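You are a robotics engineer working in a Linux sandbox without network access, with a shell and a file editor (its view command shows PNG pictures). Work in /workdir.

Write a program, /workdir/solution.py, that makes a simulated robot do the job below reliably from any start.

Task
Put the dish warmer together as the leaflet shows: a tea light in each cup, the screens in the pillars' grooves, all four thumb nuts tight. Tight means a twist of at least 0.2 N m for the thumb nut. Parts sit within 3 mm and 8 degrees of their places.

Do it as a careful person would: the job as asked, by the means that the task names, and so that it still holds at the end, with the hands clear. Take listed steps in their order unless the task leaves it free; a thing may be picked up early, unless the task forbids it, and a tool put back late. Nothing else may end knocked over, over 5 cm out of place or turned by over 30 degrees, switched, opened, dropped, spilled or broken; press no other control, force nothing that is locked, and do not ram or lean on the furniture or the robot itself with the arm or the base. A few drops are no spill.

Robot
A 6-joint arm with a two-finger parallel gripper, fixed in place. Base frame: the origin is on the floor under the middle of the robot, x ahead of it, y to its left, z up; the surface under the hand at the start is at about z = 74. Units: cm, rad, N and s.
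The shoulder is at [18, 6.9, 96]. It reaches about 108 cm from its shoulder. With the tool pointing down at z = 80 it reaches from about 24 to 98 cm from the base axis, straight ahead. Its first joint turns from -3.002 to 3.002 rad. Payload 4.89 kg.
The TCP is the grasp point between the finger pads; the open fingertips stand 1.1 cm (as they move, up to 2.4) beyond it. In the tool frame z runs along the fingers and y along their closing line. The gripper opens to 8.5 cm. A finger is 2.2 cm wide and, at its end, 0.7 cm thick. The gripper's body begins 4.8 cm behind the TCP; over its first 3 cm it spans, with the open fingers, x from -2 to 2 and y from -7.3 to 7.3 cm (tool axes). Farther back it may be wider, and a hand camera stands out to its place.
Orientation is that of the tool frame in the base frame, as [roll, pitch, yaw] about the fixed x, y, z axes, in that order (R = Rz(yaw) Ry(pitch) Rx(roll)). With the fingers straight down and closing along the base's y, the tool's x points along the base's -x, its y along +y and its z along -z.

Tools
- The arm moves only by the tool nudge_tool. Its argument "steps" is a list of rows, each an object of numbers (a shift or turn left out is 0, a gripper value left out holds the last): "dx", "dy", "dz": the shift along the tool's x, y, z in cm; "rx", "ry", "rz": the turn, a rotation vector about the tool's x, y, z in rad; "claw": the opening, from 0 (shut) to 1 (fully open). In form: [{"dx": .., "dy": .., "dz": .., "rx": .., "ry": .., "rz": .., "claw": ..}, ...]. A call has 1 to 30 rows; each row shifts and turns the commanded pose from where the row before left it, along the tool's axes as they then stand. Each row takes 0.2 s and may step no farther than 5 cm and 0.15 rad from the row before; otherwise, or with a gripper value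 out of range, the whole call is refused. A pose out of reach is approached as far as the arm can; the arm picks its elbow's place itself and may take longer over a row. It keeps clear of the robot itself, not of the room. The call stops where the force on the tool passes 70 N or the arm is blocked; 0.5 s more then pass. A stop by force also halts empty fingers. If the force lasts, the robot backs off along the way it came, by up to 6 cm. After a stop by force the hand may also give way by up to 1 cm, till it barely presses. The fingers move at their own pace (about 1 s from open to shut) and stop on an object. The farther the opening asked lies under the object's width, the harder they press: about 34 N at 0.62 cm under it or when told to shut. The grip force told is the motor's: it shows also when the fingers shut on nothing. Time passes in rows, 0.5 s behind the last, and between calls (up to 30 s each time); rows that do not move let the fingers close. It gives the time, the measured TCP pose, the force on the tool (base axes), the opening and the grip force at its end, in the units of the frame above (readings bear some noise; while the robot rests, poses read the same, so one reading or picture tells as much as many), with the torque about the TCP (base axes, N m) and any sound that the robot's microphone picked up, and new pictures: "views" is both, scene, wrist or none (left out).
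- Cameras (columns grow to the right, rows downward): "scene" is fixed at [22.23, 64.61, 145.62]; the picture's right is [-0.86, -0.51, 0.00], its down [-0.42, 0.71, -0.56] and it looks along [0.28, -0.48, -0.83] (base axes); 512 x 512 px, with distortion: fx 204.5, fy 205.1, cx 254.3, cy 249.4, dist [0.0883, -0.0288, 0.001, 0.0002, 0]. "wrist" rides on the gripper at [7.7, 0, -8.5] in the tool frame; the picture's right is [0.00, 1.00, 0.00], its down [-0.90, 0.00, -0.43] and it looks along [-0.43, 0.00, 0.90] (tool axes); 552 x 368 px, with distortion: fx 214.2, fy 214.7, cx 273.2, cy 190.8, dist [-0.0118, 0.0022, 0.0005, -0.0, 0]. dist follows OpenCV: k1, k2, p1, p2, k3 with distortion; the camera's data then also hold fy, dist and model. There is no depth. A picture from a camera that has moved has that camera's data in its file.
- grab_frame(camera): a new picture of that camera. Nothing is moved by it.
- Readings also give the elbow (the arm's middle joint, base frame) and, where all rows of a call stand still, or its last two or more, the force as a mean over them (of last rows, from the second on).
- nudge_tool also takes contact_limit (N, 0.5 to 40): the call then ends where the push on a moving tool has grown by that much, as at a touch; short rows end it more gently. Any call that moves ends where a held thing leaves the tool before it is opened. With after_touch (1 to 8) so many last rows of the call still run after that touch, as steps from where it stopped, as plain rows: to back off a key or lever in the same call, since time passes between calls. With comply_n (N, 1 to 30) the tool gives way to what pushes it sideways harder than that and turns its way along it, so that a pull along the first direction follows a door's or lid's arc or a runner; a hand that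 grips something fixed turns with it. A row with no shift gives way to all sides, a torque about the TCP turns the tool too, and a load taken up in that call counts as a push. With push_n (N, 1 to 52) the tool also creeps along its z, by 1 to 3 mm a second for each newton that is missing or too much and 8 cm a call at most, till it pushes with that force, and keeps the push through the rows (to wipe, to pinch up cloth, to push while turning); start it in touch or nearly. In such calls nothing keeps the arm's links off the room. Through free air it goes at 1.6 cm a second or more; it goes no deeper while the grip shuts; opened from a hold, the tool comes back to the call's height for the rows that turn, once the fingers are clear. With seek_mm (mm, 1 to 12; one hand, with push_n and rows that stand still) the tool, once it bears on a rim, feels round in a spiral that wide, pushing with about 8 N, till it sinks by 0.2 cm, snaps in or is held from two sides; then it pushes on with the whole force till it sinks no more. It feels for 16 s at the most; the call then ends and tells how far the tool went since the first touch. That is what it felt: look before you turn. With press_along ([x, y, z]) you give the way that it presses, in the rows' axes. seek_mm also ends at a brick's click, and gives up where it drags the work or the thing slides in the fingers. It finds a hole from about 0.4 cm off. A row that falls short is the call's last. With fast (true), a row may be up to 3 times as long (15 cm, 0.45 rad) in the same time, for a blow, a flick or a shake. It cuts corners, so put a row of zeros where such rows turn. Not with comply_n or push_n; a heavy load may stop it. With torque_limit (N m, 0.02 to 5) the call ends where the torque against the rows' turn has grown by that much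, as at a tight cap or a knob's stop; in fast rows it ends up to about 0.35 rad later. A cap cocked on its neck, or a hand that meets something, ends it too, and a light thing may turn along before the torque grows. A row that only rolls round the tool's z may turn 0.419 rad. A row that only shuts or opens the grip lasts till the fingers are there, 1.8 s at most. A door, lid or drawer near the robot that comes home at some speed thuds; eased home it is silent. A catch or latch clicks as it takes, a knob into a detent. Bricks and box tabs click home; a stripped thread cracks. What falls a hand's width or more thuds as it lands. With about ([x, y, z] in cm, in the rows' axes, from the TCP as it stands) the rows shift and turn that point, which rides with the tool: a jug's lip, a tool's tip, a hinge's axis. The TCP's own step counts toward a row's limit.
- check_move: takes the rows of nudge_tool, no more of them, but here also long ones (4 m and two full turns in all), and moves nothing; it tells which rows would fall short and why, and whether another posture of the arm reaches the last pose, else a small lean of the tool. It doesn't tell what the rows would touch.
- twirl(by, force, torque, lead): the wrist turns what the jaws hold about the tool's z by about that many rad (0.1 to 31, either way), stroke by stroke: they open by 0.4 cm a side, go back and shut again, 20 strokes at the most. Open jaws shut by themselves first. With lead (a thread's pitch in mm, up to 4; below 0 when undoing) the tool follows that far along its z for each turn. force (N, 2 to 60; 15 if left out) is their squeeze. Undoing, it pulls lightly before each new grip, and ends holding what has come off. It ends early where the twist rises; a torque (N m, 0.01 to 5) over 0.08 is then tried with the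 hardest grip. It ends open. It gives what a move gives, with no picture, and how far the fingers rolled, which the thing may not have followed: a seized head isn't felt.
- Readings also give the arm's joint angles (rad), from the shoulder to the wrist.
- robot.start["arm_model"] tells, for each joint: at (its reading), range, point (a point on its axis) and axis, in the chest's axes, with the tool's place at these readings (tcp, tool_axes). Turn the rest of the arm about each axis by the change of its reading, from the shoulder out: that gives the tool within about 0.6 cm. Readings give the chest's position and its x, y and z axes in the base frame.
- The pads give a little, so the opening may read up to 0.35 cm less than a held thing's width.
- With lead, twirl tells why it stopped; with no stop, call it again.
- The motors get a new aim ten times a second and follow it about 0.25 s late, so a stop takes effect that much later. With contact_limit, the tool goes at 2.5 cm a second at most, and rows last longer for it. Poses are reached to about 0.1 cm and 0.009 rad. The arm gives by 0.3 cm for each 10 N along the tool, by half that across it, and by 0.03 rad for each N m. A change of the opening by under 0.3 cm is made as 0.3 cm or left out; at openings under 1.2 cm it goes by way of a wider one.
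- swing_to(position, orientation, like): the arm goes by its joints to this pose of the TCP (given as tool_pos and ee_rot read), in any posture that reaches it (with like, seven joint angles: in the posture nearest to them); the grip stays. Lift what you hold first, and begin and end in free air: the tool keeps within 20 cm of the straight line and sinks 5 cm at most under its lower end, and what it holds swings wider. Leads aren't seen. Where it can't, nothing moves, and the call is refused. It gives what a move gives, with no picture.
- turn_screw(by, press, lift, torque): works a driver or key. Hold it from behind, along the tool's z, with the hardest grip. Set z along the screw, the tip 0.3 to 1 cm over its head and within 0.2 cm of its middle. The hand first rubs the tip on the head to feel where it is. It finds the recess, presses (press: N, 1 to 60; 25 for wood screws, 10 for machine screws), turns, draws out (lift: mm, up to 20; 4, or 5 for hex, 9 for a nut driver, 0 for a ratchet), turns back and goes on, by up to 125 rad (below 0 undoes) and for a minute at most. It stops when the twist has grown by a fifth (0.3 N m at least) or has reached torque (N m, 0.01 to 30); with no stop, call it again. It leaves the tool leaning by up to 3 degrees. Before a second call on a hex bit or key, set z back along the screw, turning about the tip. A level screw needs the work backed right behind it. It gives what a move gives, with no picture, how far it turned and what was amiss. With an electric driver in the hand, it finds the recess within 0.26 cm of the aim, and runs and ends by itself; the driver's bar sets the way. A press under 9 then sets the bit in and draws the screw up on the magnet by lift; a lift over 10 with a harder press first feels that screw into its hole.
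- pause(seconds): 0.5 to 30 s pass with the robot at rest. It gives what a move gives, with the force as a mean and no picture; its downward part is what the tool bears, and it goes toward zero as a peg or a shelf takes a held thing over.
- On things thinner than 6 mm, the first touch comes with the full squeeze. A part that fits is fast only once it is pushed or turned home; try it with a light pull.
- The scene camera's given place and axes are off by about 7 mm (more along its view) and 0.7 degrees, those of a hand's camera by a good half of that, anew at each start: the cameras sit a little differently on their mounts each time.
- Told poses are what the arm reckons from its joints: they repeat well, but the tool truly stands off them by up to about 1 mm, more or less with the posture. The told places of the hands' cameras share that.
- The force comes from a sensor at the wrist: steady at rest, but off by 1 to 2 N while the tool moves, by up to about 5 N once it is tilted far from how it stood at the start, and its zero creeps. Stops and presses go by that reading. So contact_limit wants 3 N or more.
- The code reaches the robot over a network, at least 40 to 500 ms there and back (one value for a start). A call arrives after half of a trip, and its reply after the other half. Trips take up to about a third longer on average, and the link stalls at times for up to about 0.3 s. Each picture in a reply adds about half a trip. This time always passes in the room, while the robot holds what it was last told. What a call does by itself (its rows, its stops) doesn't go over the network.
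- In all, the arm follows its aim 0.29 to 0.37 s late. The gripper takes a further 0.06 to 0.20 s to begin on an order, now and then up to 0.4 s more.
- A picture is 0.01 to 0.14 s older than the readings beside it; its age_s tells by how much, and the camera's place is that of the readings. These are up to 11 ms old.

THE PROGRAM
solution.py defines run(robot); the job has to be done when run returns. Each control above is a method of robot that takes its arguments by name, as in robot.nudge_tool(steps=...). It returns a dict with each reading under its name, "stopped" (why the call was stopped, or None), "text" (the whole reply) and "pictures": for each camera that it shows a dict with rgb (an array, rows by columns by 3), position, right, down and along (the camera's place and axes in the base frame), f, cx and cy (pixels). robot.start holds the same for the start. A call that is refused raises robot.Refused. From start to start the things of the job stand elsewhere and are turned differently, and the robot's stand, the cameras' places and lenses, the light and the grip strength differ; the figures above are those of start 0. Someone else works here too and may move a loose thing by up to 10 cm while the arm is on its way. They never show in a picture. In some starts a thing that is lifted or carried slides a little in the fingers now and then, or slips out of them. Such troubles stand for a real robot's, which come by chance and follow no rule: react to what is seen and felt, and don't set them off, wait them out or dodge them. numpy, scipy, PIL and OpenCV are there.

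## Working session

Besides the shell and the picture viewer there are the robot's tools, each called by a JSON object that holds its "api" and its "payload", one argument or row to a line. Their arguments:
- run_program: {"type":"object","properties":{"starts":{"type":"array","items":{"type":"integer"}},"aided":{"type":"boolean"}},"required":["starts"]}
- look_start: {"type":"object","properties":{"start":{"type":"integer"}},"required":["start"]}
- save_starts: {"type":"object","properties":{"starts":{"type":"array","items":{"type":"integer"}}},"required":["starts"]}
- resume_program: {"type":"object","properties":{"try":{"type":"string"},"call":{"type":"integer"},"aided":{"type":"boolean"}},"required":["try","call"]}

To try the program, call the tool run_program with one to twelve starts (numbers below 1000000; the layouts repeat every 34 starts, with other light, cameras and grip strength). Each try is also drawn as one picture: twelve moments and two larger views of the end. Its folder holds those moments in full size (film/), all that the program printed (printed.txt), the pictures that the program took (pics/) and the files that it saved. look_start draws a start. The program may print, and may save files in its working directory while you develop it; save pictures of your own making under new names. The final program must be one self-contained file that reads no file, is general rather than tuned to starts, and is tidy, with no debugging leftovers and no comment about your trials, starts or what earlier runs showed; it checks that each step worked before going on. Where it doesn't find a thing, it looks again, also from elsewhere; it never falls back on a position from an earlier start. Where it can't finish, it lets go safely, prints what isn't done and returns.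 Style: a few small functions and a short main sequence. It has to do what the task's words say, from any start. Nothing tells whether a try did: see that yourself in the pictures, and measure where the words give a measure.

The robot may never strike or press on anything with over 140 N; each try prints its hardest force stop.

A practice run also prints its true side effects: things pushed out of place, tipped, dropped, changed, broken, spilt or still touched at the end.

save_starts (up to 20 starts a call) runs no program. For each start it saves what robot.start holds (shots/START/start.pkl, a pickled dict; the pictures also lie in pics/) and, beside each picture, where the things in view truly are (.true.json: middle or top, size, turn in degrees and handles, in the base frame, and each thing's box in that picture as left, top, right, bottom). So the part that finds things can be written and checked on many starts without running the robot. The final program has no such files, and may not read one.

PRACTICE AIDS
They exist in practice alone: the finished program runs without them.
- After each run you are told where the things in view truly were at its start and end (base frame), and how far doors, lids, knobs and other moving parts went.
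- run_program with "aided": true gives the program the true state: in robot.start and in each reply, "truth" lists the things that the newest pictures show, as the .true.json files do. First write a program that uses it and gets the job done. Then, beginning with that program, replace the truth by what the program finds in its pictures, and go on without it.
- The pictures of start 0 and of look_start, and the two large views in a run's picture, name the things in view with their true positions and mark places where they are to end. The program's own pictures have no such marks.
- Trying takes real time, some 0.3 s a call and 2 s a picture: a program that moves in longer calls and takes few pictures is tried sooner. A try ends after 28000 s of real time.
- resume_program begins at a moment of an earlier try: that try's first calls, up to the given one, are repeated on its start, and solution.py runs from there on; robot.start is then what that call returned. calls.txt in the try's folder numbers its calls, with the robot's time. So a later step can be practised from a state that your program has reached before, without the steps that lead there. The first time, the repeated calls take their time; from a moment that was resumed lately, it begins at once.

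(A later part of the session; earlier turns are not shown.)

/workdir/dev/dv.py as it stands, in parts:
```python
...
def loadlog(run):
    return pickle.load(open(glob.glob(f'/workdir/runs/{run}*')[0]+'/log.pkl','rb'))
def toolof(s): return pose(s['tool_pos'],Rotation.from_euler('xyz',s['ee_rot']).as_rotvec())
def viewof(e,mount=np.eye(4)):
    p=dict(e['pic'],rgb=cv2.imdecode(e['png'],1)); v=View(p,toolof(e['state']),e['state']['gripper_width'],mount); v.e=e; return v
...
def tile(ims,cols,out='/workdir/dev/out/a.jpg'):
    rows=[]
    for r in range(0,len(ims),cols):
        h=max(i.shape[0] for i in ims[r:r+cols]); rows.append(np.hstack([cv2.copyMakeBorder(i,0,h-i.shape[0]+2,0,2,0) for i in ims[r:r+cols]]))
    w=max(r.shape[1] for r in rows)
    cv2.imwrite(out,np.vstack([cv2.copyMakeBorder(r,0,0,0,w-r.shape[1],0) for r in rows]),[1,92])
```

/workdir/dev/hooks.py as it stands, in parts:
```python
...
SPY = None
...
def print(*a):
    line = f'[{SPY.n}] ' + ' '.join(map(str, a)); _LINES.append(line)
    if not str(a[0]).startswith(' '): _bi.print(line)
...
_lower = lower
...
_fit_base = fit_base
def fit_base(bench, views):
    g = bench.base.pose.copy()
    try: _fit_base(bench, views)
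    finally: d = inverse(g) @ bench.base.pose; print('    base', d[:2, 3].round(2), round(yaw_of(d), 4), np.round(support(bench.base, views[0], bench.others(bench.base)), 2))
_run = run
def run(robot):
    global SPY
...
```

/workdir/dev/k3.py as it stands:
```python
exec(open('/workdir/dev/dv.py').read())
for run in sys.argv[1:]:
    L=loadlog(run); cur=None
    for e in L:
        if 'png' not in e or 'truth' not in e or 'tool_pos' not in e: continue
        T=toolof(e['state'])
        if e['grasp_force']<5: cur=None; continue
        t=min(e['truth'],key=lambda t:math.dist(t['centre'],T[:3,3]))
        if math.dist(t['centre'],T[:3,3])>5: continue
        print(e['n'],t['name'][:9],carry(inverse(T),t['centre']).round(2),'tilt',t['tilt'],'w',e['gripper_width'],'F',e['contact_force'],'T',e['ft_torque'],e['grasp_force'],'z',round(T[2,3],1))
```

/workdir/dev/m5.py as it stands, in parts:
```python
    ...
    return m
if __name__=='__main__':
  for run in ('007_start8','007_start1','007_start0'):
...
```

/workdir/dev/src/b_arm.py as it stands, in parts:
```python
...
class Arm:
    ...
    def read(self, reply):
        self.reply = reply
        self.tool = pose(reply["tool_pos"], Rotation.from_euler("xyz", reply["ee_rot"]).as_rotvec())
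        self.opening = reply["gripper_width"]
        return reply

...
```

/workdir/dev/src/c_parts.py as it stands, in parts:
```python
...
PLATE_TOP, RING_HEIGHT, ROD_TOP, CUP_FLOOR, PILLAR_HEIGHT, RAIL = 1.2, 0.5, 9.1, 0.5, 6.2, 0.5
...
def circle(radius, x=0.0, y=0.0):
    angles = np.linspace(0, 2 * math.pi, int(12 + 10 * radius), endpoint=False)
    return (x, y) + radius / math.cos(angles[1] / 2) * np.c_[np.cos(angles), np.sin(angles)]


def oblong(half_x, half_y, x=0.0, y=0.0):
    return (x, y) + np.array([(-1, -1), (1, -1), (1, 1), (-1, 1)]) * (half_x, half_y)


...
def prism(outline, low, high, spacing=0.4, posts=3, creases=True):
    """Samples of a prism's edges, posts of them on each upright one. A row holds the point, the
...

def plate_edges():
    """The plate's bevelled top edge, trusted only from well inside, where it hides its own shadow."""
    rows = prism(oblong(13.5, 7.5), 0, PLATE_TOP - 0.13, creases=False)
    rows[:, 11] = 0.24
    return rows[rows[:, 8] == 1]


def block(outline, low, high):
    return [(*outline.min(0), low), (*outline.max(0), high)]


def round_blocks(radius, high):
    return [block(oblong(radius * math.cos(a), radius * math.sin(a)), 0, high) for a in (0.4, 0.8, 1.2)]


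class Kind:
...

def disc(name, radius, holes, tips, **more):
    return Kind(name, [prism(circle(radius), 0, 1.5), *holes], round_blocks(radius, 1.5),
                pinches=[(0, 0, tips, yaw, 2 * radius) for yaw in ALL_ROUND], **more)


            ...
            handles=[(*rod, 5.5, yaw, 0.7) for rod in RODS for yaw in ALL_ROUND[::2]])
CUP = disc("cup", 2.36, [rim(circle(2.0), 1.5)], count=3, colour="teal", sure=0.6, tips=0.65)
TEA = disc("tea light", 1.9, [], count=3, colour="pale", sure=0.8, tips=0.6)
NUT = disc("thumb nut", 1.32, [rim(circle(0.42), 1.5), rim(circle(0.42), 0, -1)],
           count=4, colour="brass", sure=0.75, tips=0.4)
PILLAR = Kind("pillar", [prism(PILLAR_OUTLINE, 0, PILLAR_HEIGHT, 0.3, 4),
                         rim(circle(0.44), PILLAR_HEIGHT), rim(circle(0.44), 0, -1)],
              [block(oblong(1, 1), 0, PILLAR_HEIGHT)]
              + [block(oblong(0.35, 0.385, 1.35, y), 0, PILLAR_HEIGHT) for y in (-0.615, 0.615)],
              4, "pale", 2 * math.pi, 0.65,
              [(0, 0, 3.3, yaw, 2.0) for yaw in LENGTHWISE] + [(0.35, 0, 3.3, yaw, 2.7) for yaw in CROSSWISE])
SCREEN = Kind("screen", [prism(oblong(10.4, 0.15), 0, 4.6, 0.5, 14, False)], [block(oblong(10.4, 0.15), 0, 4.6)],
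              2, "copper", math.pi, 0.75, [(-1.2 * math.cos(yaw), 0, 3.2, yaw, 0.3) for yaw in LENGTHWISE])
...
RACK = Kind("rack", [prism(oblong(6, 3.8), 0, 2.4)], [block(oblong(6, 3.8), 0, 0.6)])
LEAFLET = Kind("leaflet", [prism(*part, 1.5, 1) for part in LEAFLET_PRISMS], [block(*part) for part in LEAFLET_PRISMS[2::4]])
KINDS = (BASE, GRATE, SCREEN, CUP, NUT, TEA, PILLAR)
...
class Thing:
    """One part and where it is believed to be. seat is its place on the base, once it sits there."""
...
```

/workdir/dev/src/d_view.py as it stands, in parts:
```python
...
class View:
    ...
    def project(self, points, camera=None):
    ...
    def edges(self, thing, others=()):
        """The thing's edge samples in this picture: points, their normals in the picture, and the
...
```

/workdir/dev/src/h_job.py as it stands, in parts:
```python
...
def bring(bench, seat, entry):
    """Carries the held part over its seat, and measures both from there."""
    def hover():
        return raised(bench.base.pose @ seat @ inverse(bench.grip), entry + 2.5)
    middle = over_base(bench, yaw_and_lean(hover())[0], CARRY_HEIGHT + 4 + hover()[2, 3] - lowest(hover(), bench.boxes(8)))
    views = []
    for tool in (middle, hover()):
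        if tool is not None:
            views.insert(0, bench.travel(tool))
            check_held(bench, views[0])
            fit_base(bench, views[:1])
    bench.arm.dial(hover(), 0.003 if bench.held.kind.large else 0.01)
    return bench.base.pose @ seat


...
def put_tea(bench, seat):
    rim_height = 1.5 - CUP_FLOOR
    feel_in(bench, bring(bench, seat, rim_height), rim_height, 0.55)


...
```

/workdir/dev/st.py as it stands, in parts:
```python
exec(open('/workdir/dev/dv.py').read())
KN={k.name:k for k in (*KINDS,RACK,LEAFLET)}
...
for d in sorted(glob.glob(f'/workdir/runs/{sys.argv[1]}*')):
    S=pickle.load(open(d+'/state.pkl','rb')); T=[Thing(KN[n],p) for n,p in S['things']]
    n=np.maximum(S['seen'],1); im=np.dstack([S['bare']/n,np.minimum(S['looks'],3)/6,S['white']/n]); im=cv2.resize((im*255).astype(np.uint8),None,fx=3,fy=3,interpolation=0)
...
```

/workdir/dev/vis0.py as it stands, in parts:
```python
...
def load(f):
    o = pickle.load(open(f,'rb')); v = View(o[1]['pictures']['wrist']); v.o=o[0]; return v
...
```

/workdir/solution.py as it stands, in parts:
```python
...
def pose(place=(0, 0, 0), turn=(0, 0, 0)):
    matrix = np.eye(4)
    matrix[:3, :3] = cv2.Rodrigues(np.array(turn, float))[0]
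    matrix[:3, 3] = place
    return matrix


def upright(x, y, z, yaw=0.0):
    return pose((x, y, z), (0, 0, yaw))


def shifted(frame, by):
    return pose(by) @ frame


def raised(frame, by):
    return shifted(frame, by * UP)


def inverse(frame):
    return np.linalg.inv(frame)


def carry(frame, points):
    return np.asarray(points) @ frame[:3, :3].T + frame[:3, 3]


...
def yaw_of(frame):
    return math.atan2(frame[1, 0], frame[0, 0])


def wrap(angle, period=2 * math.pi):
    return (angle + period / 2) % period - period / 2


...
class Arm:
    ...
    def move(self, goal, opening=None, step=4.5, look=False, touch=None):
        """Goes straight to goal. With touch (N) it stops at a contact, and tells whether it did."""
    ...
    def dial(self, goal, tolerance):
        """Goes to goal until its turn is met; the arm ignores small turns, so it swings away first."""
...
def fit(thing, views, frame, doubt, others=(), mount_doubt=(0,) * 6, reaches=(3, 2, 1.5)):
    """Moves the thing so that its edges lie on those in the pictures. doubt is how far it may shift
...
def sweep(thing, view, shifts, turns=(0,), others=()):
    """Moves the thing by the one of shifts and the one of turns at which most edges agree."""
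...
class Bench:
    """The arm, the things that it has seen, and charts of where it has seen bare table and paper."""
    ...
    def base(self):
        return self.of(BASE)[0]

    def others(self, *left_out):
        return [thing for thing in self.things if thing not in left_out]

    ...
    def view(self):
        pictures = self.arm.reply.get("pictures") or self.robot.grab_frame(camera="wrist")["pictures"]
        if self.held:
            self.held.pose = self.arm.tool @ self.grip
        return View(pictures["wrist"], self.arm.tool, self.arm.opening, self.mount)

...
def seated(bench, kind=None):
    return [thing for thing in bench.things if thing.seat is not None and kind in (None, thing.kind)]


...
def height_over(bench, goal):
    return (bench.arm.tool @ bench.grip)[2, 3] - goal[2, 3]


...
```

```bash
cd /workdir; cat runs/015_start1/lines.txt; cat > dev/lv.py <<'E'
# lv.py run cols scale [crop] n... : pictures with the believed things drawn in
exec(open('/workdir/dev/dv.py').read())
KN={k.name:k for k in (*KINDS,RACK,LEAFLET)}
def things_of(w,T=None):
    out=[]
    for n,p,seat,held in w['things']:
        t=Thing(KN[n],T@w['grip'] if held and T is not None else p); t.seat=seat; t.held=held; out.append(t)
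    return out
if __name__=='__main__':
    run,cols,sc=sys.argv[1],int(sys.argv[2]),float(sys.argv[3]); L=loadlog(run); P=[e for e in L if 'png' in e]; ims=[]; box=(0,0,552,368)
    final=pickle.load(open(glob.glob(f'/workdir/runs/{run}*')[0]+'/state.pkl','rb'))
    for a in sys.argv[4:]:
        if ',' in a: box=tuple(map(int,a.split(','))); continue
        lo,hi=map(int,(a.split('-')*2)[:2])
        for i,e in enumerate(P):
            if lo<=e['n']<=hi:
                w=P[i+1]['world'] if i+1<len(P) else final; v=viewof(e,w['mount']); T=[t for t in things_of(w,v.tool) if t.kind in KINDS]
                im=cv2.resize(v.picture['rgb'][box[1]:box[3],box[0]:box[2],::-1],None,fx=sc,fy=sc,interpolation=cv2.INTER_CUBIC if sc>1 else cv2.INTER_AREA)
                for t in T:
                    for p in v.project(v.edges(t,[o for o in T if o is not t])[0]) if len(v.edges(t,[o for o in T if o is not t])[0]) else []: cv2.circle(im,tuple(((p-box[:2]+.5)*sc-.5).round().astype(int).tolist()),1 if sc>2 else 0,(0,255,0),-1)
                cv2.putText(im,f"{e['n']} {e['stack'][-3] if len(e['stack'])>2 else ''} {e['stack'][-1]}",(5,18),0,0.55,(0,0,255),2); ims.append(im)
    tile(ims,cols)
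E
python dev/lv.py 015 3 2 130,20,420,260 103-113
```

```text
[43]     held [ 0.04 -0.03 -0.  ] [ 0.    -0.002 -0.   ] [0.79 0.87] at [0.08 0.01 2.75]
[43]     base [0.   0.01] -0.0005 [1.  0.3]
[44]     held [-0.04 -0.02  0.75] [-0.    -0.033 -0.   ] [0.86 0.94] at [ 0.05 -0.01  3.5 ]
[44]     base [-0.    0.04] -0.0 [1.   0.26]
[47]     lower cup -0.1 -> 0.03 True [-0.6, 0.2, -0.3] [-0.05, -0.1, 0.0]
[48]     lower cup -0.5 -> -0.01 True [-0.2, -0.4, 0.4] [0.0, -0.03, 0.0]
[51]     base [ 0.01 -0.03] -0.0006 [0.98 0.34]
[51]   seat cup [-0.05  0.01  0.08] [ 0.007 -0.004  0.   ] 1.0
[59]     held [-0.07 -0.04  0.  ] [0.    0.001 0.   ] [0.78 0.87] at [-0.07  0.06  2.85]
[59]     base [-0.01  0.02] 0.001 [0.84 0.6 ]
[60]     held [-0.03  0.    0.  ] [-0.     0.001  0.   ] [0.8  0.86] at [-0.1   0.06  2.85]
[60]     base [ 0.02 -0.03] -0.0 [0.89 0.39]
[63]     lower cup -0.1 -> 0.01 True [0.2, 0.0, 0.8] [0.0, -0.01, 0.0]
[64]     lower cup -0.5 -> 0.01 True [-0.1, 0.0, 0.4] [0.01, -0.05, 0.0]
[67]     base [-0.01 -0.01] -0.0 [0.85 0.67]
[67]   seat cup [-0.03  0.04  0.03] [-0.026 -0.     0.   ] 1.0
[75]     held [-0.07 -0.05 -0.03] [ 0.    -0.002  0.   ] [0.65 0.91] at [-0.08  0.01  2.81]
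[75]     base [-0.06  0.01] -0.0002 [0.97 0.32]
[76]     held [-0.03 -0.01 -0.02] [ 0.    -0.002  0.   ] [0.72 0.91] at [-0.11 -0.    2.79]
[76]     base [0.1  0.02] 0.0001 [0.97 0.25]
[79]     lower cup -0.1 -> 0.04 True [-0.1, 0.0, 0.6] [-0.01, -0.01, 0.0]
[80]     lower cup -0.5 -> 0.04 True [-0.1, -0.1, 0.3] [-0.01, -0.01, -0.01]
[83]     base [-0.03 -0.02] 0.0012 [1.   0.32]
[83]   seat cup [0.05 0.03 0.04] [-0.008  0.019  0.   ] 1.0
[91]     held [ 0.04  0.04 -0.  ] [ 0.    -0.001 -0.   ] [0.53 0.78] at [-0.02  0.07  2.96]
[91]     base [ 0.03 -0.  ] -0.0011 [0.85 1.  ]
[92]     held [-0.02 -0.02 -0.01] [ 0. -0.  0.] [0.47 0.73] at [-0.04  0.05  2.95]
[92]     base [-0.03 -0.01] 0.0007 [0.88 0.43]
[95]     lower tea light 0.45 -> 0.6 False [1.0, -1.6, 2.6] [0.02, -0.06, -0.01]
[98]     base [ 0.03 -0.01] -0.0005 [0.81 0.75]
[98]   seat tea light [0.   0.02 0.28] [ 0.023  0.025 -0.   ] 1.0
[106]     held [ 0.01 -0.03 -0.  ] [-0. -0.  0.] [0.56 0.72] at [-0.04  0.03  2.92]
[106]     base [0.   0.03] -0.0002 [1.   0.31]
[107]     held [ 0.04 -0.04  0.  ] [-0. -0.  0.] [0.58 0.72] at [ 0.   -0.01  2.92]
[107]     base [ 0.03 -0.01] -0.0003 [0.92 0.25]
[110]     lower tea light 0.45 -> 0.47 False [-0.4, 0.8, 0.2] [-0.12, -0.09, 0.0]
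[113]     base [-0.06  0.01] 0.0013 [1.   0.31]
[113]   seat tea light [-0.03 -0.01  0.37] [0.013 0.001 0.   ] 1.0
[113] tea light: the tea light does not show in its place
```

View /workdir/dev/out/a.jpg

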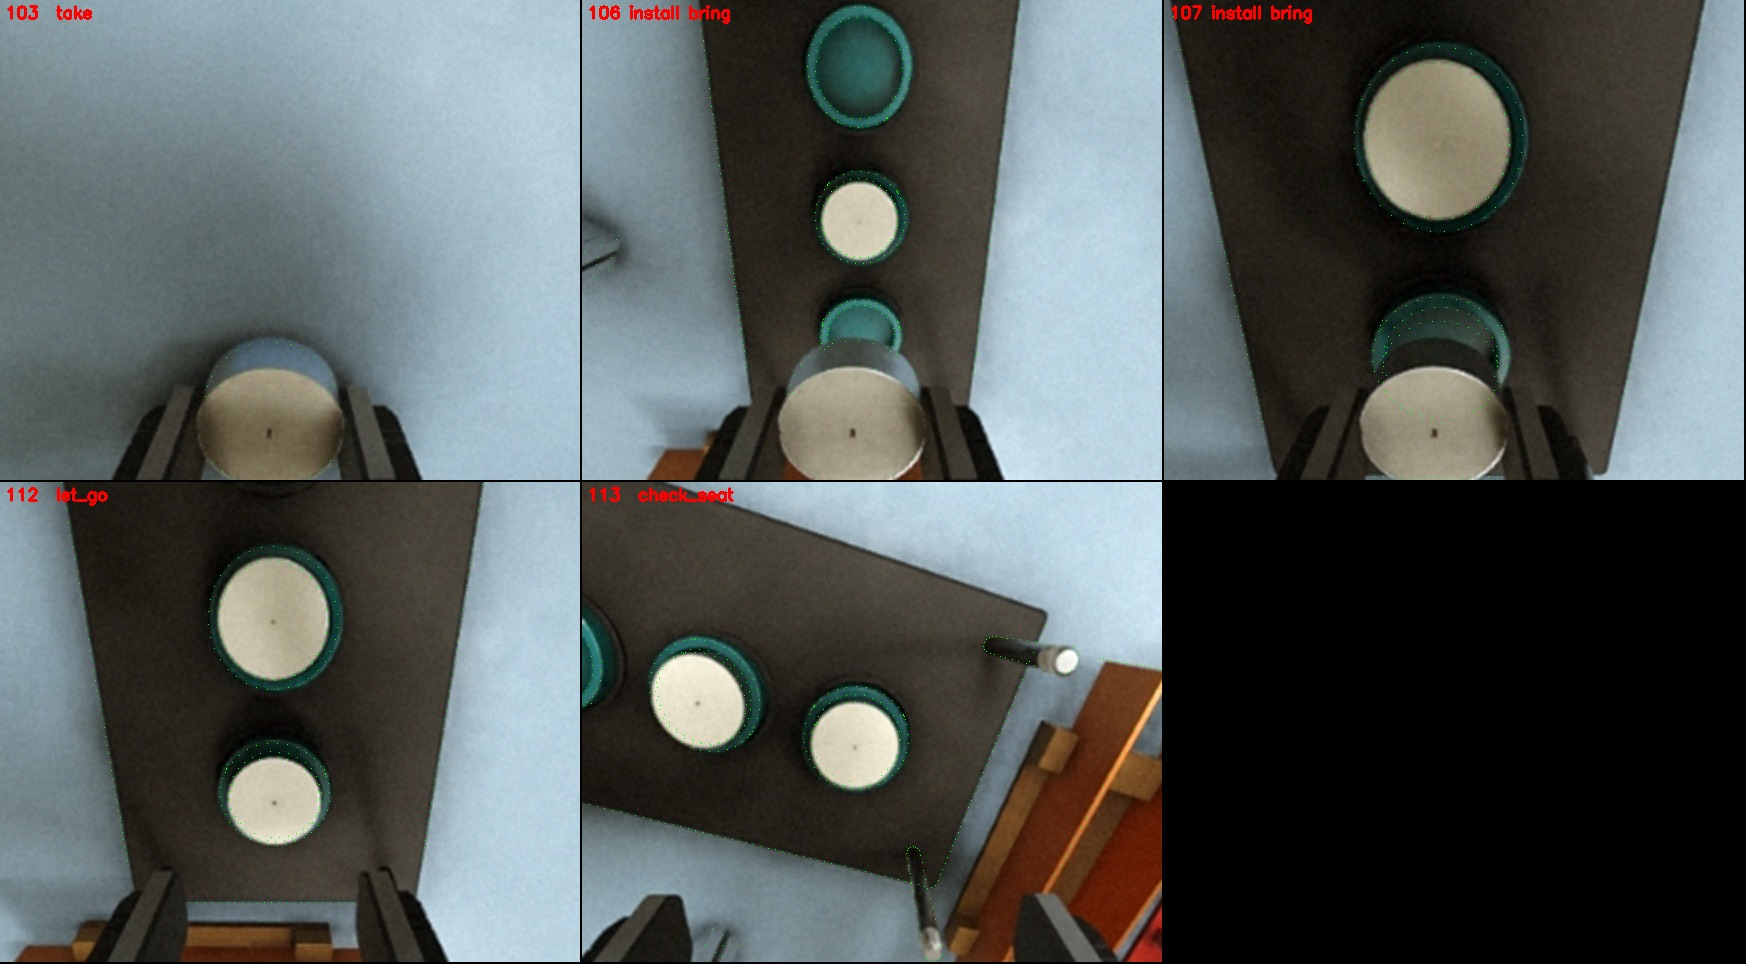

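```bash
cd /workdir; python - <<'E'
p='/workdir/dev/src/c_parts.py'; s=open(p).read()
s=s.replace("def disc(name, radius, holes, tips, **more):","def disc(name, radius, height, holes, tips, **more):").replace("[prism(circle(radius), 0, 1.5), *holes], round_blocks(radius, 1.5)","[prism(circle(radius), 0, height), *holes], round_blocks(radius, height)")
s=s.replace('"cup", 2.36,','"cup", 2.36, 1.5,').replace('"tea light", 1.9,','"tea light", 1.9, 1.8,').replace('"thumb nut", 1.32,','"thumb nut", 1.32, 1.5,').replace("sure=0.8, tips=0.6","sure=0.8, tips=0.7")
open(p,'w').write(s)
p='/workdir/dev/src/h_job.py'; s=open(p).read()
s=s.replace("fit_base(bench, views[:1])","fit_base(bench, views)").replace("rim_height, 0.55)","rim_height, 0.6)")
open(p,'w').write(s)
E
cat > dev/build.sh <<'E'
#!/bin/sh
cd /workdir; cat dev/src/*.py dev/hooks.py > solution.py; python -c "import solution"; rm -rf __pycache__
E
chmod +x dev/build.sh; dev/build.sh
```

```text
(no output)
```

{"api": "run_program", "payload": {
  "starts": [3,4],
  "aided": true
}}

```text
start 3: the program ran to its end; ended at 510 s after 240 calls; force stops 0; side effects: none; picture: runs/016_start3/film.png
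truly, at the start (base frame, cm): warmer base middle [73.7, -30.2, 78.5], turned 40.0 degrees; candle cup middle [47.8, -68.5, 74.7], turned -19.0 degrees; tea light middle [52.2, -30.3, 74.9], turned -126.0 degrees; candle cup middle [32.1, -59.3, 74.7], turned -48.0 degrees; tea light middle [63.0, -48.9, 74.9], turned 46.0 degrees; candle cup middle [39.6, -41.3, 74.7], turned 62.0 degrees; tea light middle [64.1, -62.8, 74.9], turned 33.0 degrees; grooved pillar middle [89.3, -32.6, 77.1], turned -12.0 degrees; grooved pillar middle [45.5, -58.1, 77.1], turned 94.0 degrees; grooved pillar middle [36.7, -33.5, 77.1], turned -157.0 degrees; grooved pillar middle [83.0, -44.5, 77.1], turned 104.0 degrees; wind screen middle [94.0, -17.7, 76.9], turned -45.0 degrees; wind screen middle [90.5, -21.2, 76.9], turned -45.0 degrees; top grate middle [111.3, -1.5, 75.1], turned 127.0 degrees; thumb nut middle [61.5, -55.6, 74.7], turned -39.0 degrees; thumb nut middle [66.7, -71.1, 74.7], turned 101.0 degrees
truly, at the end (base frame, cm): warmer base middle [73.7, -30.2, 78.5], turned 40.0 degrees; candle cup middle [78.8, -25.8, 75.9], turned 125.0 degrees; tea light middle [68.5, -34.5, 76.6], turned 139.0 degrees; candle cup middle [73.6, -30.1, 75.9], turned 52.0 degrees; tea light middle [78.8, -25.7, 76.6], turned 160.0 degrees; candle cup middle [68.5, -34.5, 75.9], turned -48.0 degrees; tea light middle [73.6, -30.1, 76.6], turned 58.0 degrees; grooved pillar middle [68.6, -41.5, 78.3], turned 40.0 degrees; grooved pillar middle [85.8, -27.3, 78.3], turned -140.0 degrees; grooved pillar middle [78.7, -18.8, 78.3], turned -140.0 degrees; grooved pillar middle [61.7, -33.0, 78.3], turned 39.0 degrees; wind screen middle [94.0, -17.7, 76.9], turned -45.0 degrees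; wind screen middle [70.2, -26.0, 77.5], turned 40.0 degrees; top grate middle [111.3, -1.5, 75.1], turned 127.0 degrees; thumb nut middle [49.3, -52.3, 74.7], turned 149.0 degrees; leaflet middle [95.7, -57.5, 87.3], turned -137.0 degrees
[240] screen: the screen does not show in its place
cpu 24 seated 10

start 4: the program ran to its end; ended at 373 s after 167 calls; force stops 0; side effects: dw pillar0 is still touched; picture: runs/016_start4/film.png
truly, at the start (base frame, cm): warmer base middle [78.9, -34.9, 78.5], turned 48.0 degrees; candle cup middle [67.1, -53.3, 74.7], turned 18.0 degrees; tea light middle [85.7, -47.7, 74.9], turned -139.0 degrees; candle cup middle [47.2, -29.0, 74.7], turned -20.0 degrees; tea light middle [57.1, -67.0, 74.9], turned -157.0 degrees; candle cup middle [72.3, -65.4, 74.7], turned -77.0 degrees; tea light middle [55.2, -49.3, 74.9], turned -120.0 degrees; grooved pillar middle [53.9, -39.9, 77.1], turned -170.0 degrees; grooved pillar middle [63.1, -23.6, 77.1], turned -146.0 degrees; grooved pillar middle [61.3, -58.9, 77.1], turned -125.0 degrees; grooved pillar middle [50.9, -53.1, 77.1], turned 9.0 degrees; wind screen middle [94.0, -17.7, 76.9], turned -45.0 degrees; wind screen middle [90.5, -21.2, 76.9], turned -45.0 degrees; top grate middle [111.6, -6.3, 75.1], turned -160.0 degrees; thumb nut middle [61.1, -30.2, 74.7], turned -149.0 degrees; thumb nut middle [52.7, -63.2, 74.7], turned -155.0 degrees
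truly, at the end (base frame, cm): warmer base middle [78.9, -34.9, 78.5], turned 48.0 degrees; candle cup middle [78.9, -34.9, 75.9], turned 111.0 degrees; tea light middle [83.4, -29.8, 76.6], turned 28.0 degrees; candle cup middle [74.4, -40.0, 75.9], turned -137.0 degrees; tea light middle [79.0, -34.9, 76.6], turned -122.0 degrees; candle cup middle [83.4, -29.8, 75.9], turned 2.0 degrees; tea light middle [74.4, -40.0, 76.6], turned -160.0 degrees; grooved pillar middle [80.8, -32.9, 92.1], turned -132.0 degrees; grooved pillar middle [82.2, -22.9, 78.3], turned -132.0 degrees; grooved pillar middle [61.3, -58.9, 77.1], turned -125.0 degrees; grooved pillar middle [50.9, -53.1, 77.1], turned 9.0 degrees; wind screen middle [94.0, -17.7, 76.9], turned -45.0 degrees; wind screen middle [90.5, -21.2, 76.9], turned -45.0 degrees; top grate middle [111.6, -6.3, 75.1], turned -160.0 degrees; thumb nut middle [61.1, -30.2, 74.7], turned -149.0 degrees; thumb nut middle [51.0, -35.4, 74.7], turned -123.0 degrees
[167] pillar: there is no clear way for the hand
cpu 32 seated 7
```

```bash
cd /workdir; grep -v "base \|held" runs/016_start3/lines.txt | tail -32; tail -12 runs/016_start3/lines.txt | grep "base \|held"; python dev/lv.py 016_start3 3 1.2 215-240
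```

```text
[154]     lower pillar -0.5 -> 0.03 True [0.0, 0.6, 0.3] [-0.16, -0.01, 0.03]
[157]   seat pillar [ 0.11  0.02 -0.05] [ 0.006 -0.005  0.008] 0.82
[169]     lower pillar 7.1 -> 7.16 False [0.9, 0.4, -1.0] [-0.05, 0.06, 0.03]
[170]     lower pillar -0.5 -> 0.03 True [0.3, 0.7, 0.0] [-0.1, -0.01, 0.03]
[173]   seat pillar [-0.1   0.01 -0.06] [ 0.005  0.007 -0.005] 0.74
[191]     lower screen 5.2 -> 5.51 True [0.1, 0.1, 0.1] [-0.04, 0.02, 0.03]
[194]     lower screen 5.6 -> 6.26 True [0.4, 0.1, -2.0] [-0.03, 0.06, 0.0]
[194]    screen True -0.05 [0.4, 0.1, -2.0]
[197]     lower screen 5.2 -> 6.18 True [0.0, -0.1, 0.4] [-0.07, 0.1, 0.02]
[200]     lower screen 5.6 -> 5.63 False [0.0, 0.1, -0.5] [-0.03, 0.01, 0.02]
[200]    screen False 0.11 [0.0, 0.1, -0.5]
[203]     lower screen 5.2 -> 6.17 True [-0.1, 1.5, 0.5] [-0.2, 0.03, 0.02]
[206]     lower screen 5.6 -> 5.95 True [0.5, 0.9, -0.8] [-0.12, 0.08, 0.01]
[206]    screen True -0.08 [0.5, 0.9, -0.8]
[209]     lower screen 5.2 -> 6.18 True [-0.2, -0.2, 0.8] [0.04, -0.04, 0.02]
[212]     lower screen 5.6 -> 6.1 True [0.3, 0.3, -0.9] [-0.06, 0.04, 0.01]
[212]    screen True -0.06 [0.3, 0.3, -0.9]
[215]     lower screen 5.2 -> 6.29 True [0.8, 0.5, -1.2] [-0.09, 0.13, 0.03]
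[218]     lower screen 5.6 -> 5.86 True [0.7, 0.3, 0.4] [0.05, -0.05, 0.02]
[218]    screen True 0.09 [0.7, 0.3, 0.4]
[221]     lower screen 5.2 -> 6.1 True [0.3, 0.4, 0.8] [-0.1, 0.01, 0.02]
[224]     lower screen 5.6 -> 6.02 True [0.7, 0.4, -0.7] [-0.06, 0.1, 0.02]
[224]    screen True -0.04 [0.7, 0.4, -0.7]
[227]     lower screen 5.2 -> 6.21 True [0.2, 0.3, 0.0] [-0.08, 0.01, 0.02]
[230]     lower screen 5.6 -> 6.01 True [-0.4, 0.7, -0.2] [-0.06, -0.07, 0.01]
[230]    screen True 0.07 [-0.4, 0.7, -0.2]
[233]     lower screen 5.2 -> 6.2 True [0.6, 0.4, 0.4] [-0.09, 0.07, -0.01]
[236]     lower screen 5.6 -> 5.6 False [0.9, 0.6, -0.1] [-0.09, 0.11, 0.0]
[236]    screen False -0.06 [0.9, 0.6, -0.1]
[237]     lower screen -0.5 -> 0.01 True [0.1, 0.9, -0.1] [-0.11, -0.02, 0.02]
[240]   seat screen [-0.62 -0.19  0.59] [ 0.029  0.095 -0.028] 0.51
[240] screen: the screen does not show in its place
[240]     base [-0.04  0.02] 0.0002 [0.93 0.29]
```

View /workdir/dev/out/a.jpg

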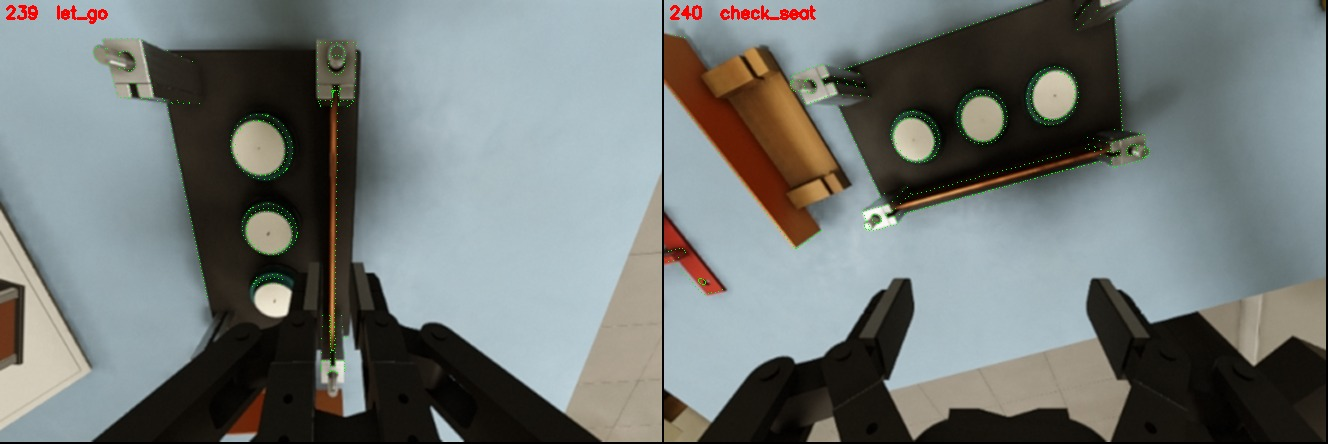

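```bash
cd /workdir; awk -F'[][]' '$2>=100 && $2<=191' runs/016_start3/lines.txt | grep -v "lower"; python dev/lv.py 016_start3 3 2 130,0,420,368 174-190; python dev/k3.py 016_start3 | tail -4
```

```text
[102]     held [-0.02  0.02  0.01] [-0.     0.001 -0.   ] [0.89 0.74] at [-0.04  0.04  3.08]
[102]     base [ 0.04 -0.01] -0.0003 [0.86 1.  ]
[103]     held [-0.03 -0.   -0.01] [ 0.    -0.001  0.   ] [0.81 0.78] at [-0.07  0.04  3.08]
[103]     base [ 0. -0.] 0.0004 [0.82 0.64]
[109]     base [0.01 0.  ] -0.0009 [0.83 0.76]
[109]   seat tea light [-0.11  0.14  0.01] [ 0.028  0.026 -0.   ] 1.0
[117]     held [-0.04  0.03 -0.  ] [ 0.    -0.001  0.   ] [0.89 0.75] at [-0.13  0.06  5.74]
[117]     base [-0.01  0.01] 0.0006 [0.87 0.69]
[118]     held [ 0.01 -0.01  0.  ] [-0.    -0.    -0.001] [0.86 0.74] at [-0.11  0.05  5.74]
[118]     base [-0.01 -0.01] -0.0008 [0.83 0.51]
[125]     base [-0.02 -0.01] 0.0007 [0.88 0.42]
[125]   seat pillar [ 0.02 -0.02 -0.03] [-0.002 -0.006  0.003] 0.72
[133]     held [-0.09  0.05 -0.01] [-0.    -0.002  0.001] [0.88 0.74] at [-0.11  0.05  5.66]
[133]     base [0.05 0.  ] -0.0002 [0.85 0.68]
[134]     held [-0.02  0.04  0.  ] [-0.    -0.002  0.   ] [0.85 0.76] at [-0.14  0.09  5.66]
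[134]     base [-0.01  0.01] 0.0002 [0.82 0.39]
[141]     base [-0.02 -0.  ] -0.0024 [0.94 0.3 ]
[141]   seat pillar [-0.06  0.1  -0.1 ] [0.009 0.005 0.011] 0.79
[149]     held [-0.07 -0.06 -0.  ] [-0.    -0.003 -0.   ] [0.87 0.74] at [-0.11 -0.06  5.72]
[149]     base [0.02 0.03] 0.0025 [0.89 0.45]
[150]     held [-0.02 -0.   -0.  ] [-0.    -0.002 -0.   ] [0.77 0.74] at [-0.13 -0.06  5.72]
[150]     base [0.01 0.01] 0.0001 [0.67 0.52]
[157]     base [-0.02 -0.  ] 0.0012 [0.82 0.43]
[157]   seat pillar [ 0.11  0.02 -0.05] [ 0.006 -0.005  0.008] 0.82
[165]     held [0.01 0.04 0.  ] [-0. -0.  0.] [0.9  0.69] at [ 0.01 -0.34  5.74]
[165]     base [ 0.   -0.04] -0.0016 [0.85 0.67]
[166]     held [-0.01 -0.   -0.  ] [-0.    -0.    -0.001] [0.88 0.69] at [ 0.01 -0.34  5.73]
[166]     base [0.   0.02] -0.0007 [0.84 0.59]
[173]     base [0.03 0.03] 0.0031 [0.9  0.41]
[173]   seat pillar [-0.1   0.01 -0.06] [ 0.005  0.007 -0.005] 0.74
[183]     held [0.11 0.03 0.85] [0.    0.009 0.004] [0.82 0.51] at [-1.09  0.08  6.48]
[183]     base [-0.01 -0.06] -0.0028 [0.98 0.35]
[184]     held [-0.24  0.01 -0.2 ] [-0.    -0.058  0.001] [0.73 0.48] at [-1.33  0.09  6.28]
[184]     base [0.02 0.01] -0.0001 [0.87 0.31]
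166 grooved p [-0.12  0.03  2.66] tilt 0 w 2.69 F [0.6, 0.5, -1.8] T [-0.07, 0.09, 0.02] 44.0 z 91.4
180 wind scre [-1.26  0.06  3.33] tilt 0 w 0.29 F [-0.6, 0.8, -0.1] T [-0.12, -0.07, 0.02] 38.5 z 80.2
183 wind scre [-1.26 -0.02  3.33] tilt 0 w 0.29 F [0.6, 1.1, -1.5] T [-0.18, 0.09, 0.01] 39.2 z 94.6
184 wind scre [-1.26 -0.05  3.34] tilt 0 w 0.29 F [1.2, -0.1, -1.1] T [-0.01, 0.18, 0.01] 39.0 z 89.4
```

View /workdir/dev/out/a.jpg

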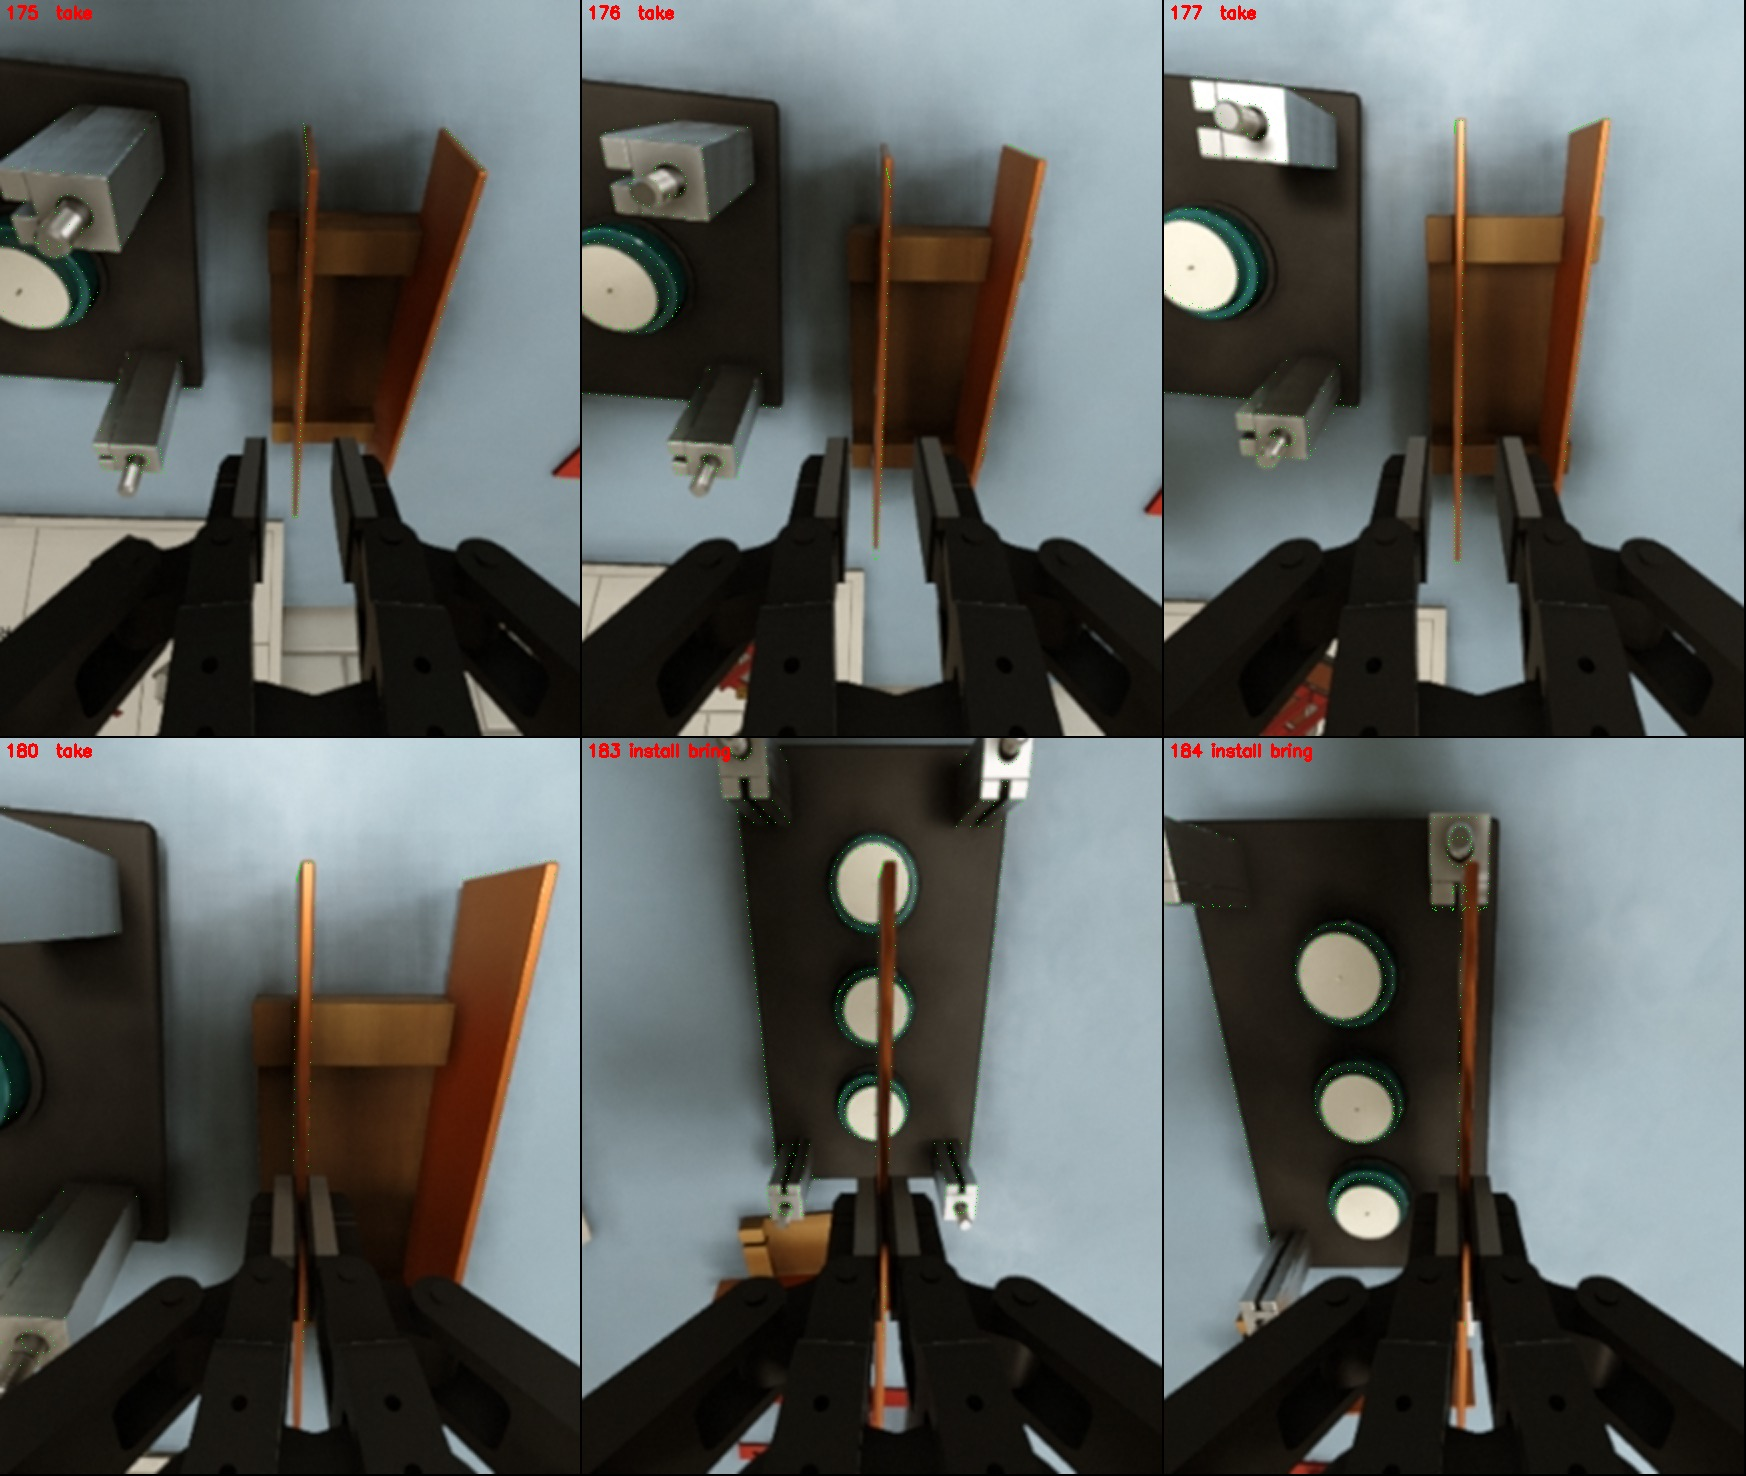

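```bash
cd /workdir; python - <<'E'
p='/workdir/dev/src/c_parts.py'; s=open(p).read()
a=s.index('def plate_edges'); b=s.index('def block')
s=s[:a]+'''def plate_edges():
    """The plate's bevelled top edge, trusted only from well inside, where it hides its own shadow."""
    rows = prism(oblong(13.5, 7.5), 0, PLATE_TOP - 0.13, creases=False)
    rows[:, 11] = 0.24
    return rows[rows[:, 8] == 1]


def screen_edges():
    """A screen's edges. From steeply above only its bright top counts, and the ends of that fourfold."""
    rows = prism(oblong(10.4, 0.15), 0, 4.6, 0.5, 14, False)
    rows[:, [8, 11]] -= 0.5 * (rows[:, [8, 11]] == 0)
    return np.vstack([rows, *[rows[(rows[:, 8] == 1) & (abs(rows[:, 9]) > 0.5)]] * 3])


'''+s[b:]
s=s.replace("[prism(oblong(10.4, 0.15), 0, 4.6, 0.5, 14, False)]","[screen_edges()]")
open(p,'w').write(s)
p='/workdir/dev/hooks.py'; s=open(p).read()
s=s.replace("_run = run\n",'''def restore(bench, blob):
    import zlib, base64
    w = _pk.loads(zlib.decompress(base64.b64decode(blob))); names = {k.name: k for k in (*KINDS, RACK, LEAFLET)}
    bench.mount, bench.grip = w['mount'], w['grip']
    bench.seen, bench.bare, bench.white = (w[k].astype(np.float32) / 4 for k in ('seen', 'bare', 'white'))
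    for n, p, seat, held in w['things']:
        t = Thing(names[n], p); t.seat, t.held = seat, held; bench.things.append(t)
        if held: bench.held = t; t.pose = bench.arm.tool @ bench.grip
_run = run
''')
open(p,'w').write(s)
E
cat > dev/mkres.py <<'E'
# mkres.py run call [extra.py]: solution.py that goes on from the world as believed at the first picture after that call
import sys,pickle,glob,zlib,base64,numpy as np,os
d=glob.glob(f'/workdir/runs/{sys.argv[1]}*')[0]; n=int(sys.argv[2])
L=pickle.load(open(d+'/log.pkl','rb')); S=pickle.load(open(d+'/state.pkl','rb'))
w=dict(next((e['world'] for e in L if e['n']>n and 'world' in e),S))
for k in ('seen','bare','white'): w[k]=np.minimum(S[k]*4,255).astype(np.uint8)
blob=base64.b64encode(zlib.compress(pickle.dumps(w))).decode()
os.system('/workdir/dev/build.sh')
extra=open(sys.argv[3]).read() if len(sys.argv)>3 else '''
def get_bearings(bench): restore(bench, BLOB)
_steps = steps
def steps(bench):
    done = len(seated(bench))
    return itertools.islice(_steps(bench), done, None)
'''
open('/workdir/solution.py','a').write(f'\nBLOB = {blob!r}\n'+extra)
E
cat > dev/exp7.py <<'E'
def _run(robot):
    bench = Bench(robot); restore(bench, BLOB); arm = bench.arm; thing = bench.held
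    bench.grip = pose((-1.2, 0, 5.62)) @ np.diag([-1., 1, -1, 1]) @ pose(turn=(0, 0, math.pi * (bench.grip[0, 0] > 0)))
    P = sorted(seated(bench, PILLAR), key=lambda p: math.dist(p.middle, thing.middle))[:2]
    one, other = (carry(p.pose, (1.3, 0, 0)) for p in P)
    yaw = math.atan2(*(one - other)[1::-1]); yaw += math.pi * (abs(wrap(yaw - yaw_of(arm.tool @ bench.grip))) > 1.5)
    goal = upright(*(one + other) / 2, yaw)
    arm.dial(raised(goal @ inverse(bench.grip), 9), 0.003)
    across = goal[:3, 1] * np.sign(goal[:3, 1] @ (bench.base.middle - goal[:3, 3]))
    def feel():
        r = [robot.pause(seconds=0.6) for _ in range(3)]
        return np.array([[x['contact_force'][2], np.array(x['ft_torque']) @ arm.tool[:3, 1]] for x in r])
    def tilt():
        t = min([t for t in SPY.truth if t['name'] == 'wind screen'], key=lambda t: math.dist(t['centre'], arm.tool[:3, 3])); return t['tilt']
    for dx, dy in ((0, 0), (0.2, 0), (-0.2, 0), (0, 0), (0, 0.05), (0, -0.05), (0, 0.1), (0, -0.1), (0.1, 0), (-0.1, 0), (0, 0)):
        side = shifted(goal, 0.6 * across)
        _lower(bench, side, 7.8); _lower(bench, side, 5.2, touch=6); h = height_over(bench, goal)
        now = arm.tool @ bench.grip
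        bench.grip = inverse(arm.tool) @ upright(*now[:2, 3], goal[2, 3] + 6.2, yaw_of(now))
        _lower(bench, side, 6.8); _lower(bench, goal, 6.8); arm.move(arm.aim, look=True); v = bench.view(); g = bench.grip.copy()
        sweep(thing, v, np.arange(-0.8, 0.8, 0.05)[:, None] * thing.pose[:3, 0])
        fit(thing, [v], thing.pose, (0.1, 0.1, 0, 0, 0, 0.01)); bench.grip = inverse(arm.tool) @ thing.pose
        near = min(P, key=lambda p: math.dist(p.middle, v.camera[:3, 3])); before = near.pose
        fit(near, [v], near.pose, (0.1, 0.1, 0, 0, 0, 0.03), bench.others(near)); dn = inverse(goal)[:3, :3] @ (carry(near.pose, (1.3, 0, 0)) - carry(before, (1.3, 0, 0))); near.pose = before
        place = goal @ pose((dx, dy, 0)); _lower(bench, place, 6.6); f0 = feel()
        b1 = _lower(bench, place, 5.6, touch=6); h1 = height_over(bench, goal); f1 = feel(); arm.move(arm.aim, look=True); t1 = tilt()
        e = inverse(goal) @ arm.tool @ bench.grip
        print('x', dx, dy, 'lvl', round(h, 2), 'grip', bench.grip[:3, 3].round(2), round(wrap(yaw_of(bench.grip), math.pi), 4), 'near', dn[:2].round(2), 'err', e[:2, 3].round(2), round(yaw_of(e), 4), b1, round(h1, 2), 'tilt', t1, (f1 - f0.mean(0)).T.round(2).tolist())
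        _lower(bench, place, 7.8)
E
python dev/mkres.py 016_start3 184 dev/exp7.py; python dev/k2.py 007_start{0,1,8,2,5} | grep screen
```

```text
missed 007_start0 7 screen [64.  44.  76.9] [214.804 165.22 ] 0.45 0.33
missed 007_start0 13 screen [64.  39.  76.9] [103.926 165.473] 0.66 0.81
missed 007_start1 6 screen [ 83.4 -14.1  76.9] [220.671 204.768] 0.43 0.47
missed 007_start1 7 screen [ 83.4 -14.1  76.9] [139.802 150.872] 0.21 0.59
missed 007_start1 13 screen [ 79.9 -17.6  76.9] [119.311 120.973] 0.92 0.63
missed 007_start8 5 screen [ 79.9 -17.6  76.9] [321.023 248.939] 0.78 0.69
missed 007_start8 8 screen [ 79.9 -17.6  76.9] [328.394 250.647] 0.68 0.85
missed 007_start2 6 screen [ 90.5 -14.1  76.9] [194.661 191.388] 0.77 0.49
missed 007_start5 0 screen [ 83.4 -28.3  76.9] [275.671 258.399] 0.75 0.87
screen True 32 sup [0.49 0.55 0.81 0.91 0.96] tab [0.13 0.28 0.44 0.98 0.99] err [0.2  0.32] [0.002 0.023]
screen False 51 sup [0.19 0.28 0.41 0.6  0.71] tab [0.14 0.39 0.64 0.93 0.99] onTable sup [0.6  0.66 0.66 0.66 0.67]
```

{"api": "resume_program", "payload": {
  "try": "016_start3",
  "call": 184,
  "aided": true
}}

```text
start 3: the program crashed; ended at 433 s after 0 calls; force stops 0; side effects: dw screen1 is still touched; picture: runs/017_start3/film.png
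truly, at the start (base frame, cm): warmer base middle [73.7, -30.2, 78.5], turned 40.0 degrees; candle cup middle [47.8, -68.5, 74.7], turned -19.0 degrees; tea light middle [52.2, -30.3, 74.9], turned -126.0 degrees; candle cup middle [32.1, -59.3, 74.7], turned -48.0 degrees; tea light middle [63.0, -48.9, 74.9], turned 46.0 degrees; candle cup middle [39.6, -41.3, 74.7], turned 62.0 degrees; tea light middle [64.1, -62.8, 74.9], turned 33.0 degrees; grooved pillar middle [89.3, -32.6, 77.1], turned -12.0 degrees; grooved pillar middle [45.5, -58.1, 77.1], turned 94.0 degrees; grooved pillar middle [36.7, -33.5, 77.1], turned -157.0 degrees; grooved pillar middle [83.0, -44.5, 77.1], turned 104.0 degrees; wind screen middle [94.0, -17.7, 76.9], turned -45.0 degrees; wind screen middle [90.5, -21.2, 76.9], turned -45.0 degrees; top grate middle [111.3, -1.5, 75.1], turned 127.0 degrees; thumb nut middle [61.5, -55.6, 74.7], turned -39.0 degrees; thumb nut middle [66.7, -71.1, 74.7], turned 101.0 degrees
truly, at the end (base frame, cm): warmer base middle [73.7, -30.2, 78.5], turned 40.0 degrees; candle cup middle [78.8, -25.8, 75.9], turned 125.0 degrees; tea light middle [68.5, -34.5, 76.6], turned 139.0 degrees; candle cup middle [73.6, -30.1, 75.9], turned 52.0 degrees; tea light middle [78.8, -25.7, 76.6], turned 160.0 degrees; candle cup middle [68.5, -34.5, 75.9], turned -48.0 degrees; tea light middle [73.6, -30.1, 76.6], turned 58.0 degrees; grooved pillar middle [68.6, -41.5, 78.3], turned 40.0 degrees; grooved pillar middle [85.8, -27.3, 78.3], turned -140.0 degrees; grooved pillar middle [78.7, -18.8, 78.3], turned -140.0 degrees; grooved pillar middle [61.7, -33.0, 78.3], turned 40.0 degrees; wind screen middle [94.0, -17.7, 76.9], turned -45.0 degrees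; wind screen middle [70.2, -25.8, 86.1], turned 40.0 degrees; top grate middle [111.3, -1.5, 75.1], turned 127.0 degrees; leaflet middle [95.7, -57.5, 87.3], turned -137.0 degrees
cpu 0 seated 10
Traceback (most recent call last):
  File "solution.py", line 1261, in run
    _run(SPY)
    ~~~~^^^^^
  File "solution.py", line 1271, in _run
    P = sorted(seated(bench, PILLAR), key=lambda p: math.dist(p.middle, thing.middle))[:2]
        ~~~~~~^^^^^^^^^^^^^^^^^^^^^^^^^^^^^^^^^^^^^^^^^^^^^^^^^^^^^^^^^^^^^^^^^^^^^^^^
  File "solution.py", line 1271, in <lambda>
    P = sorted(seated(bench, PILLAR), key=lambda p: math.dist(p.middle, thing.middle))[:2]
                                                                        ^^^^^^^^^^^^
AttributeError: 'NoneType' object has no attribute 'middle'
```

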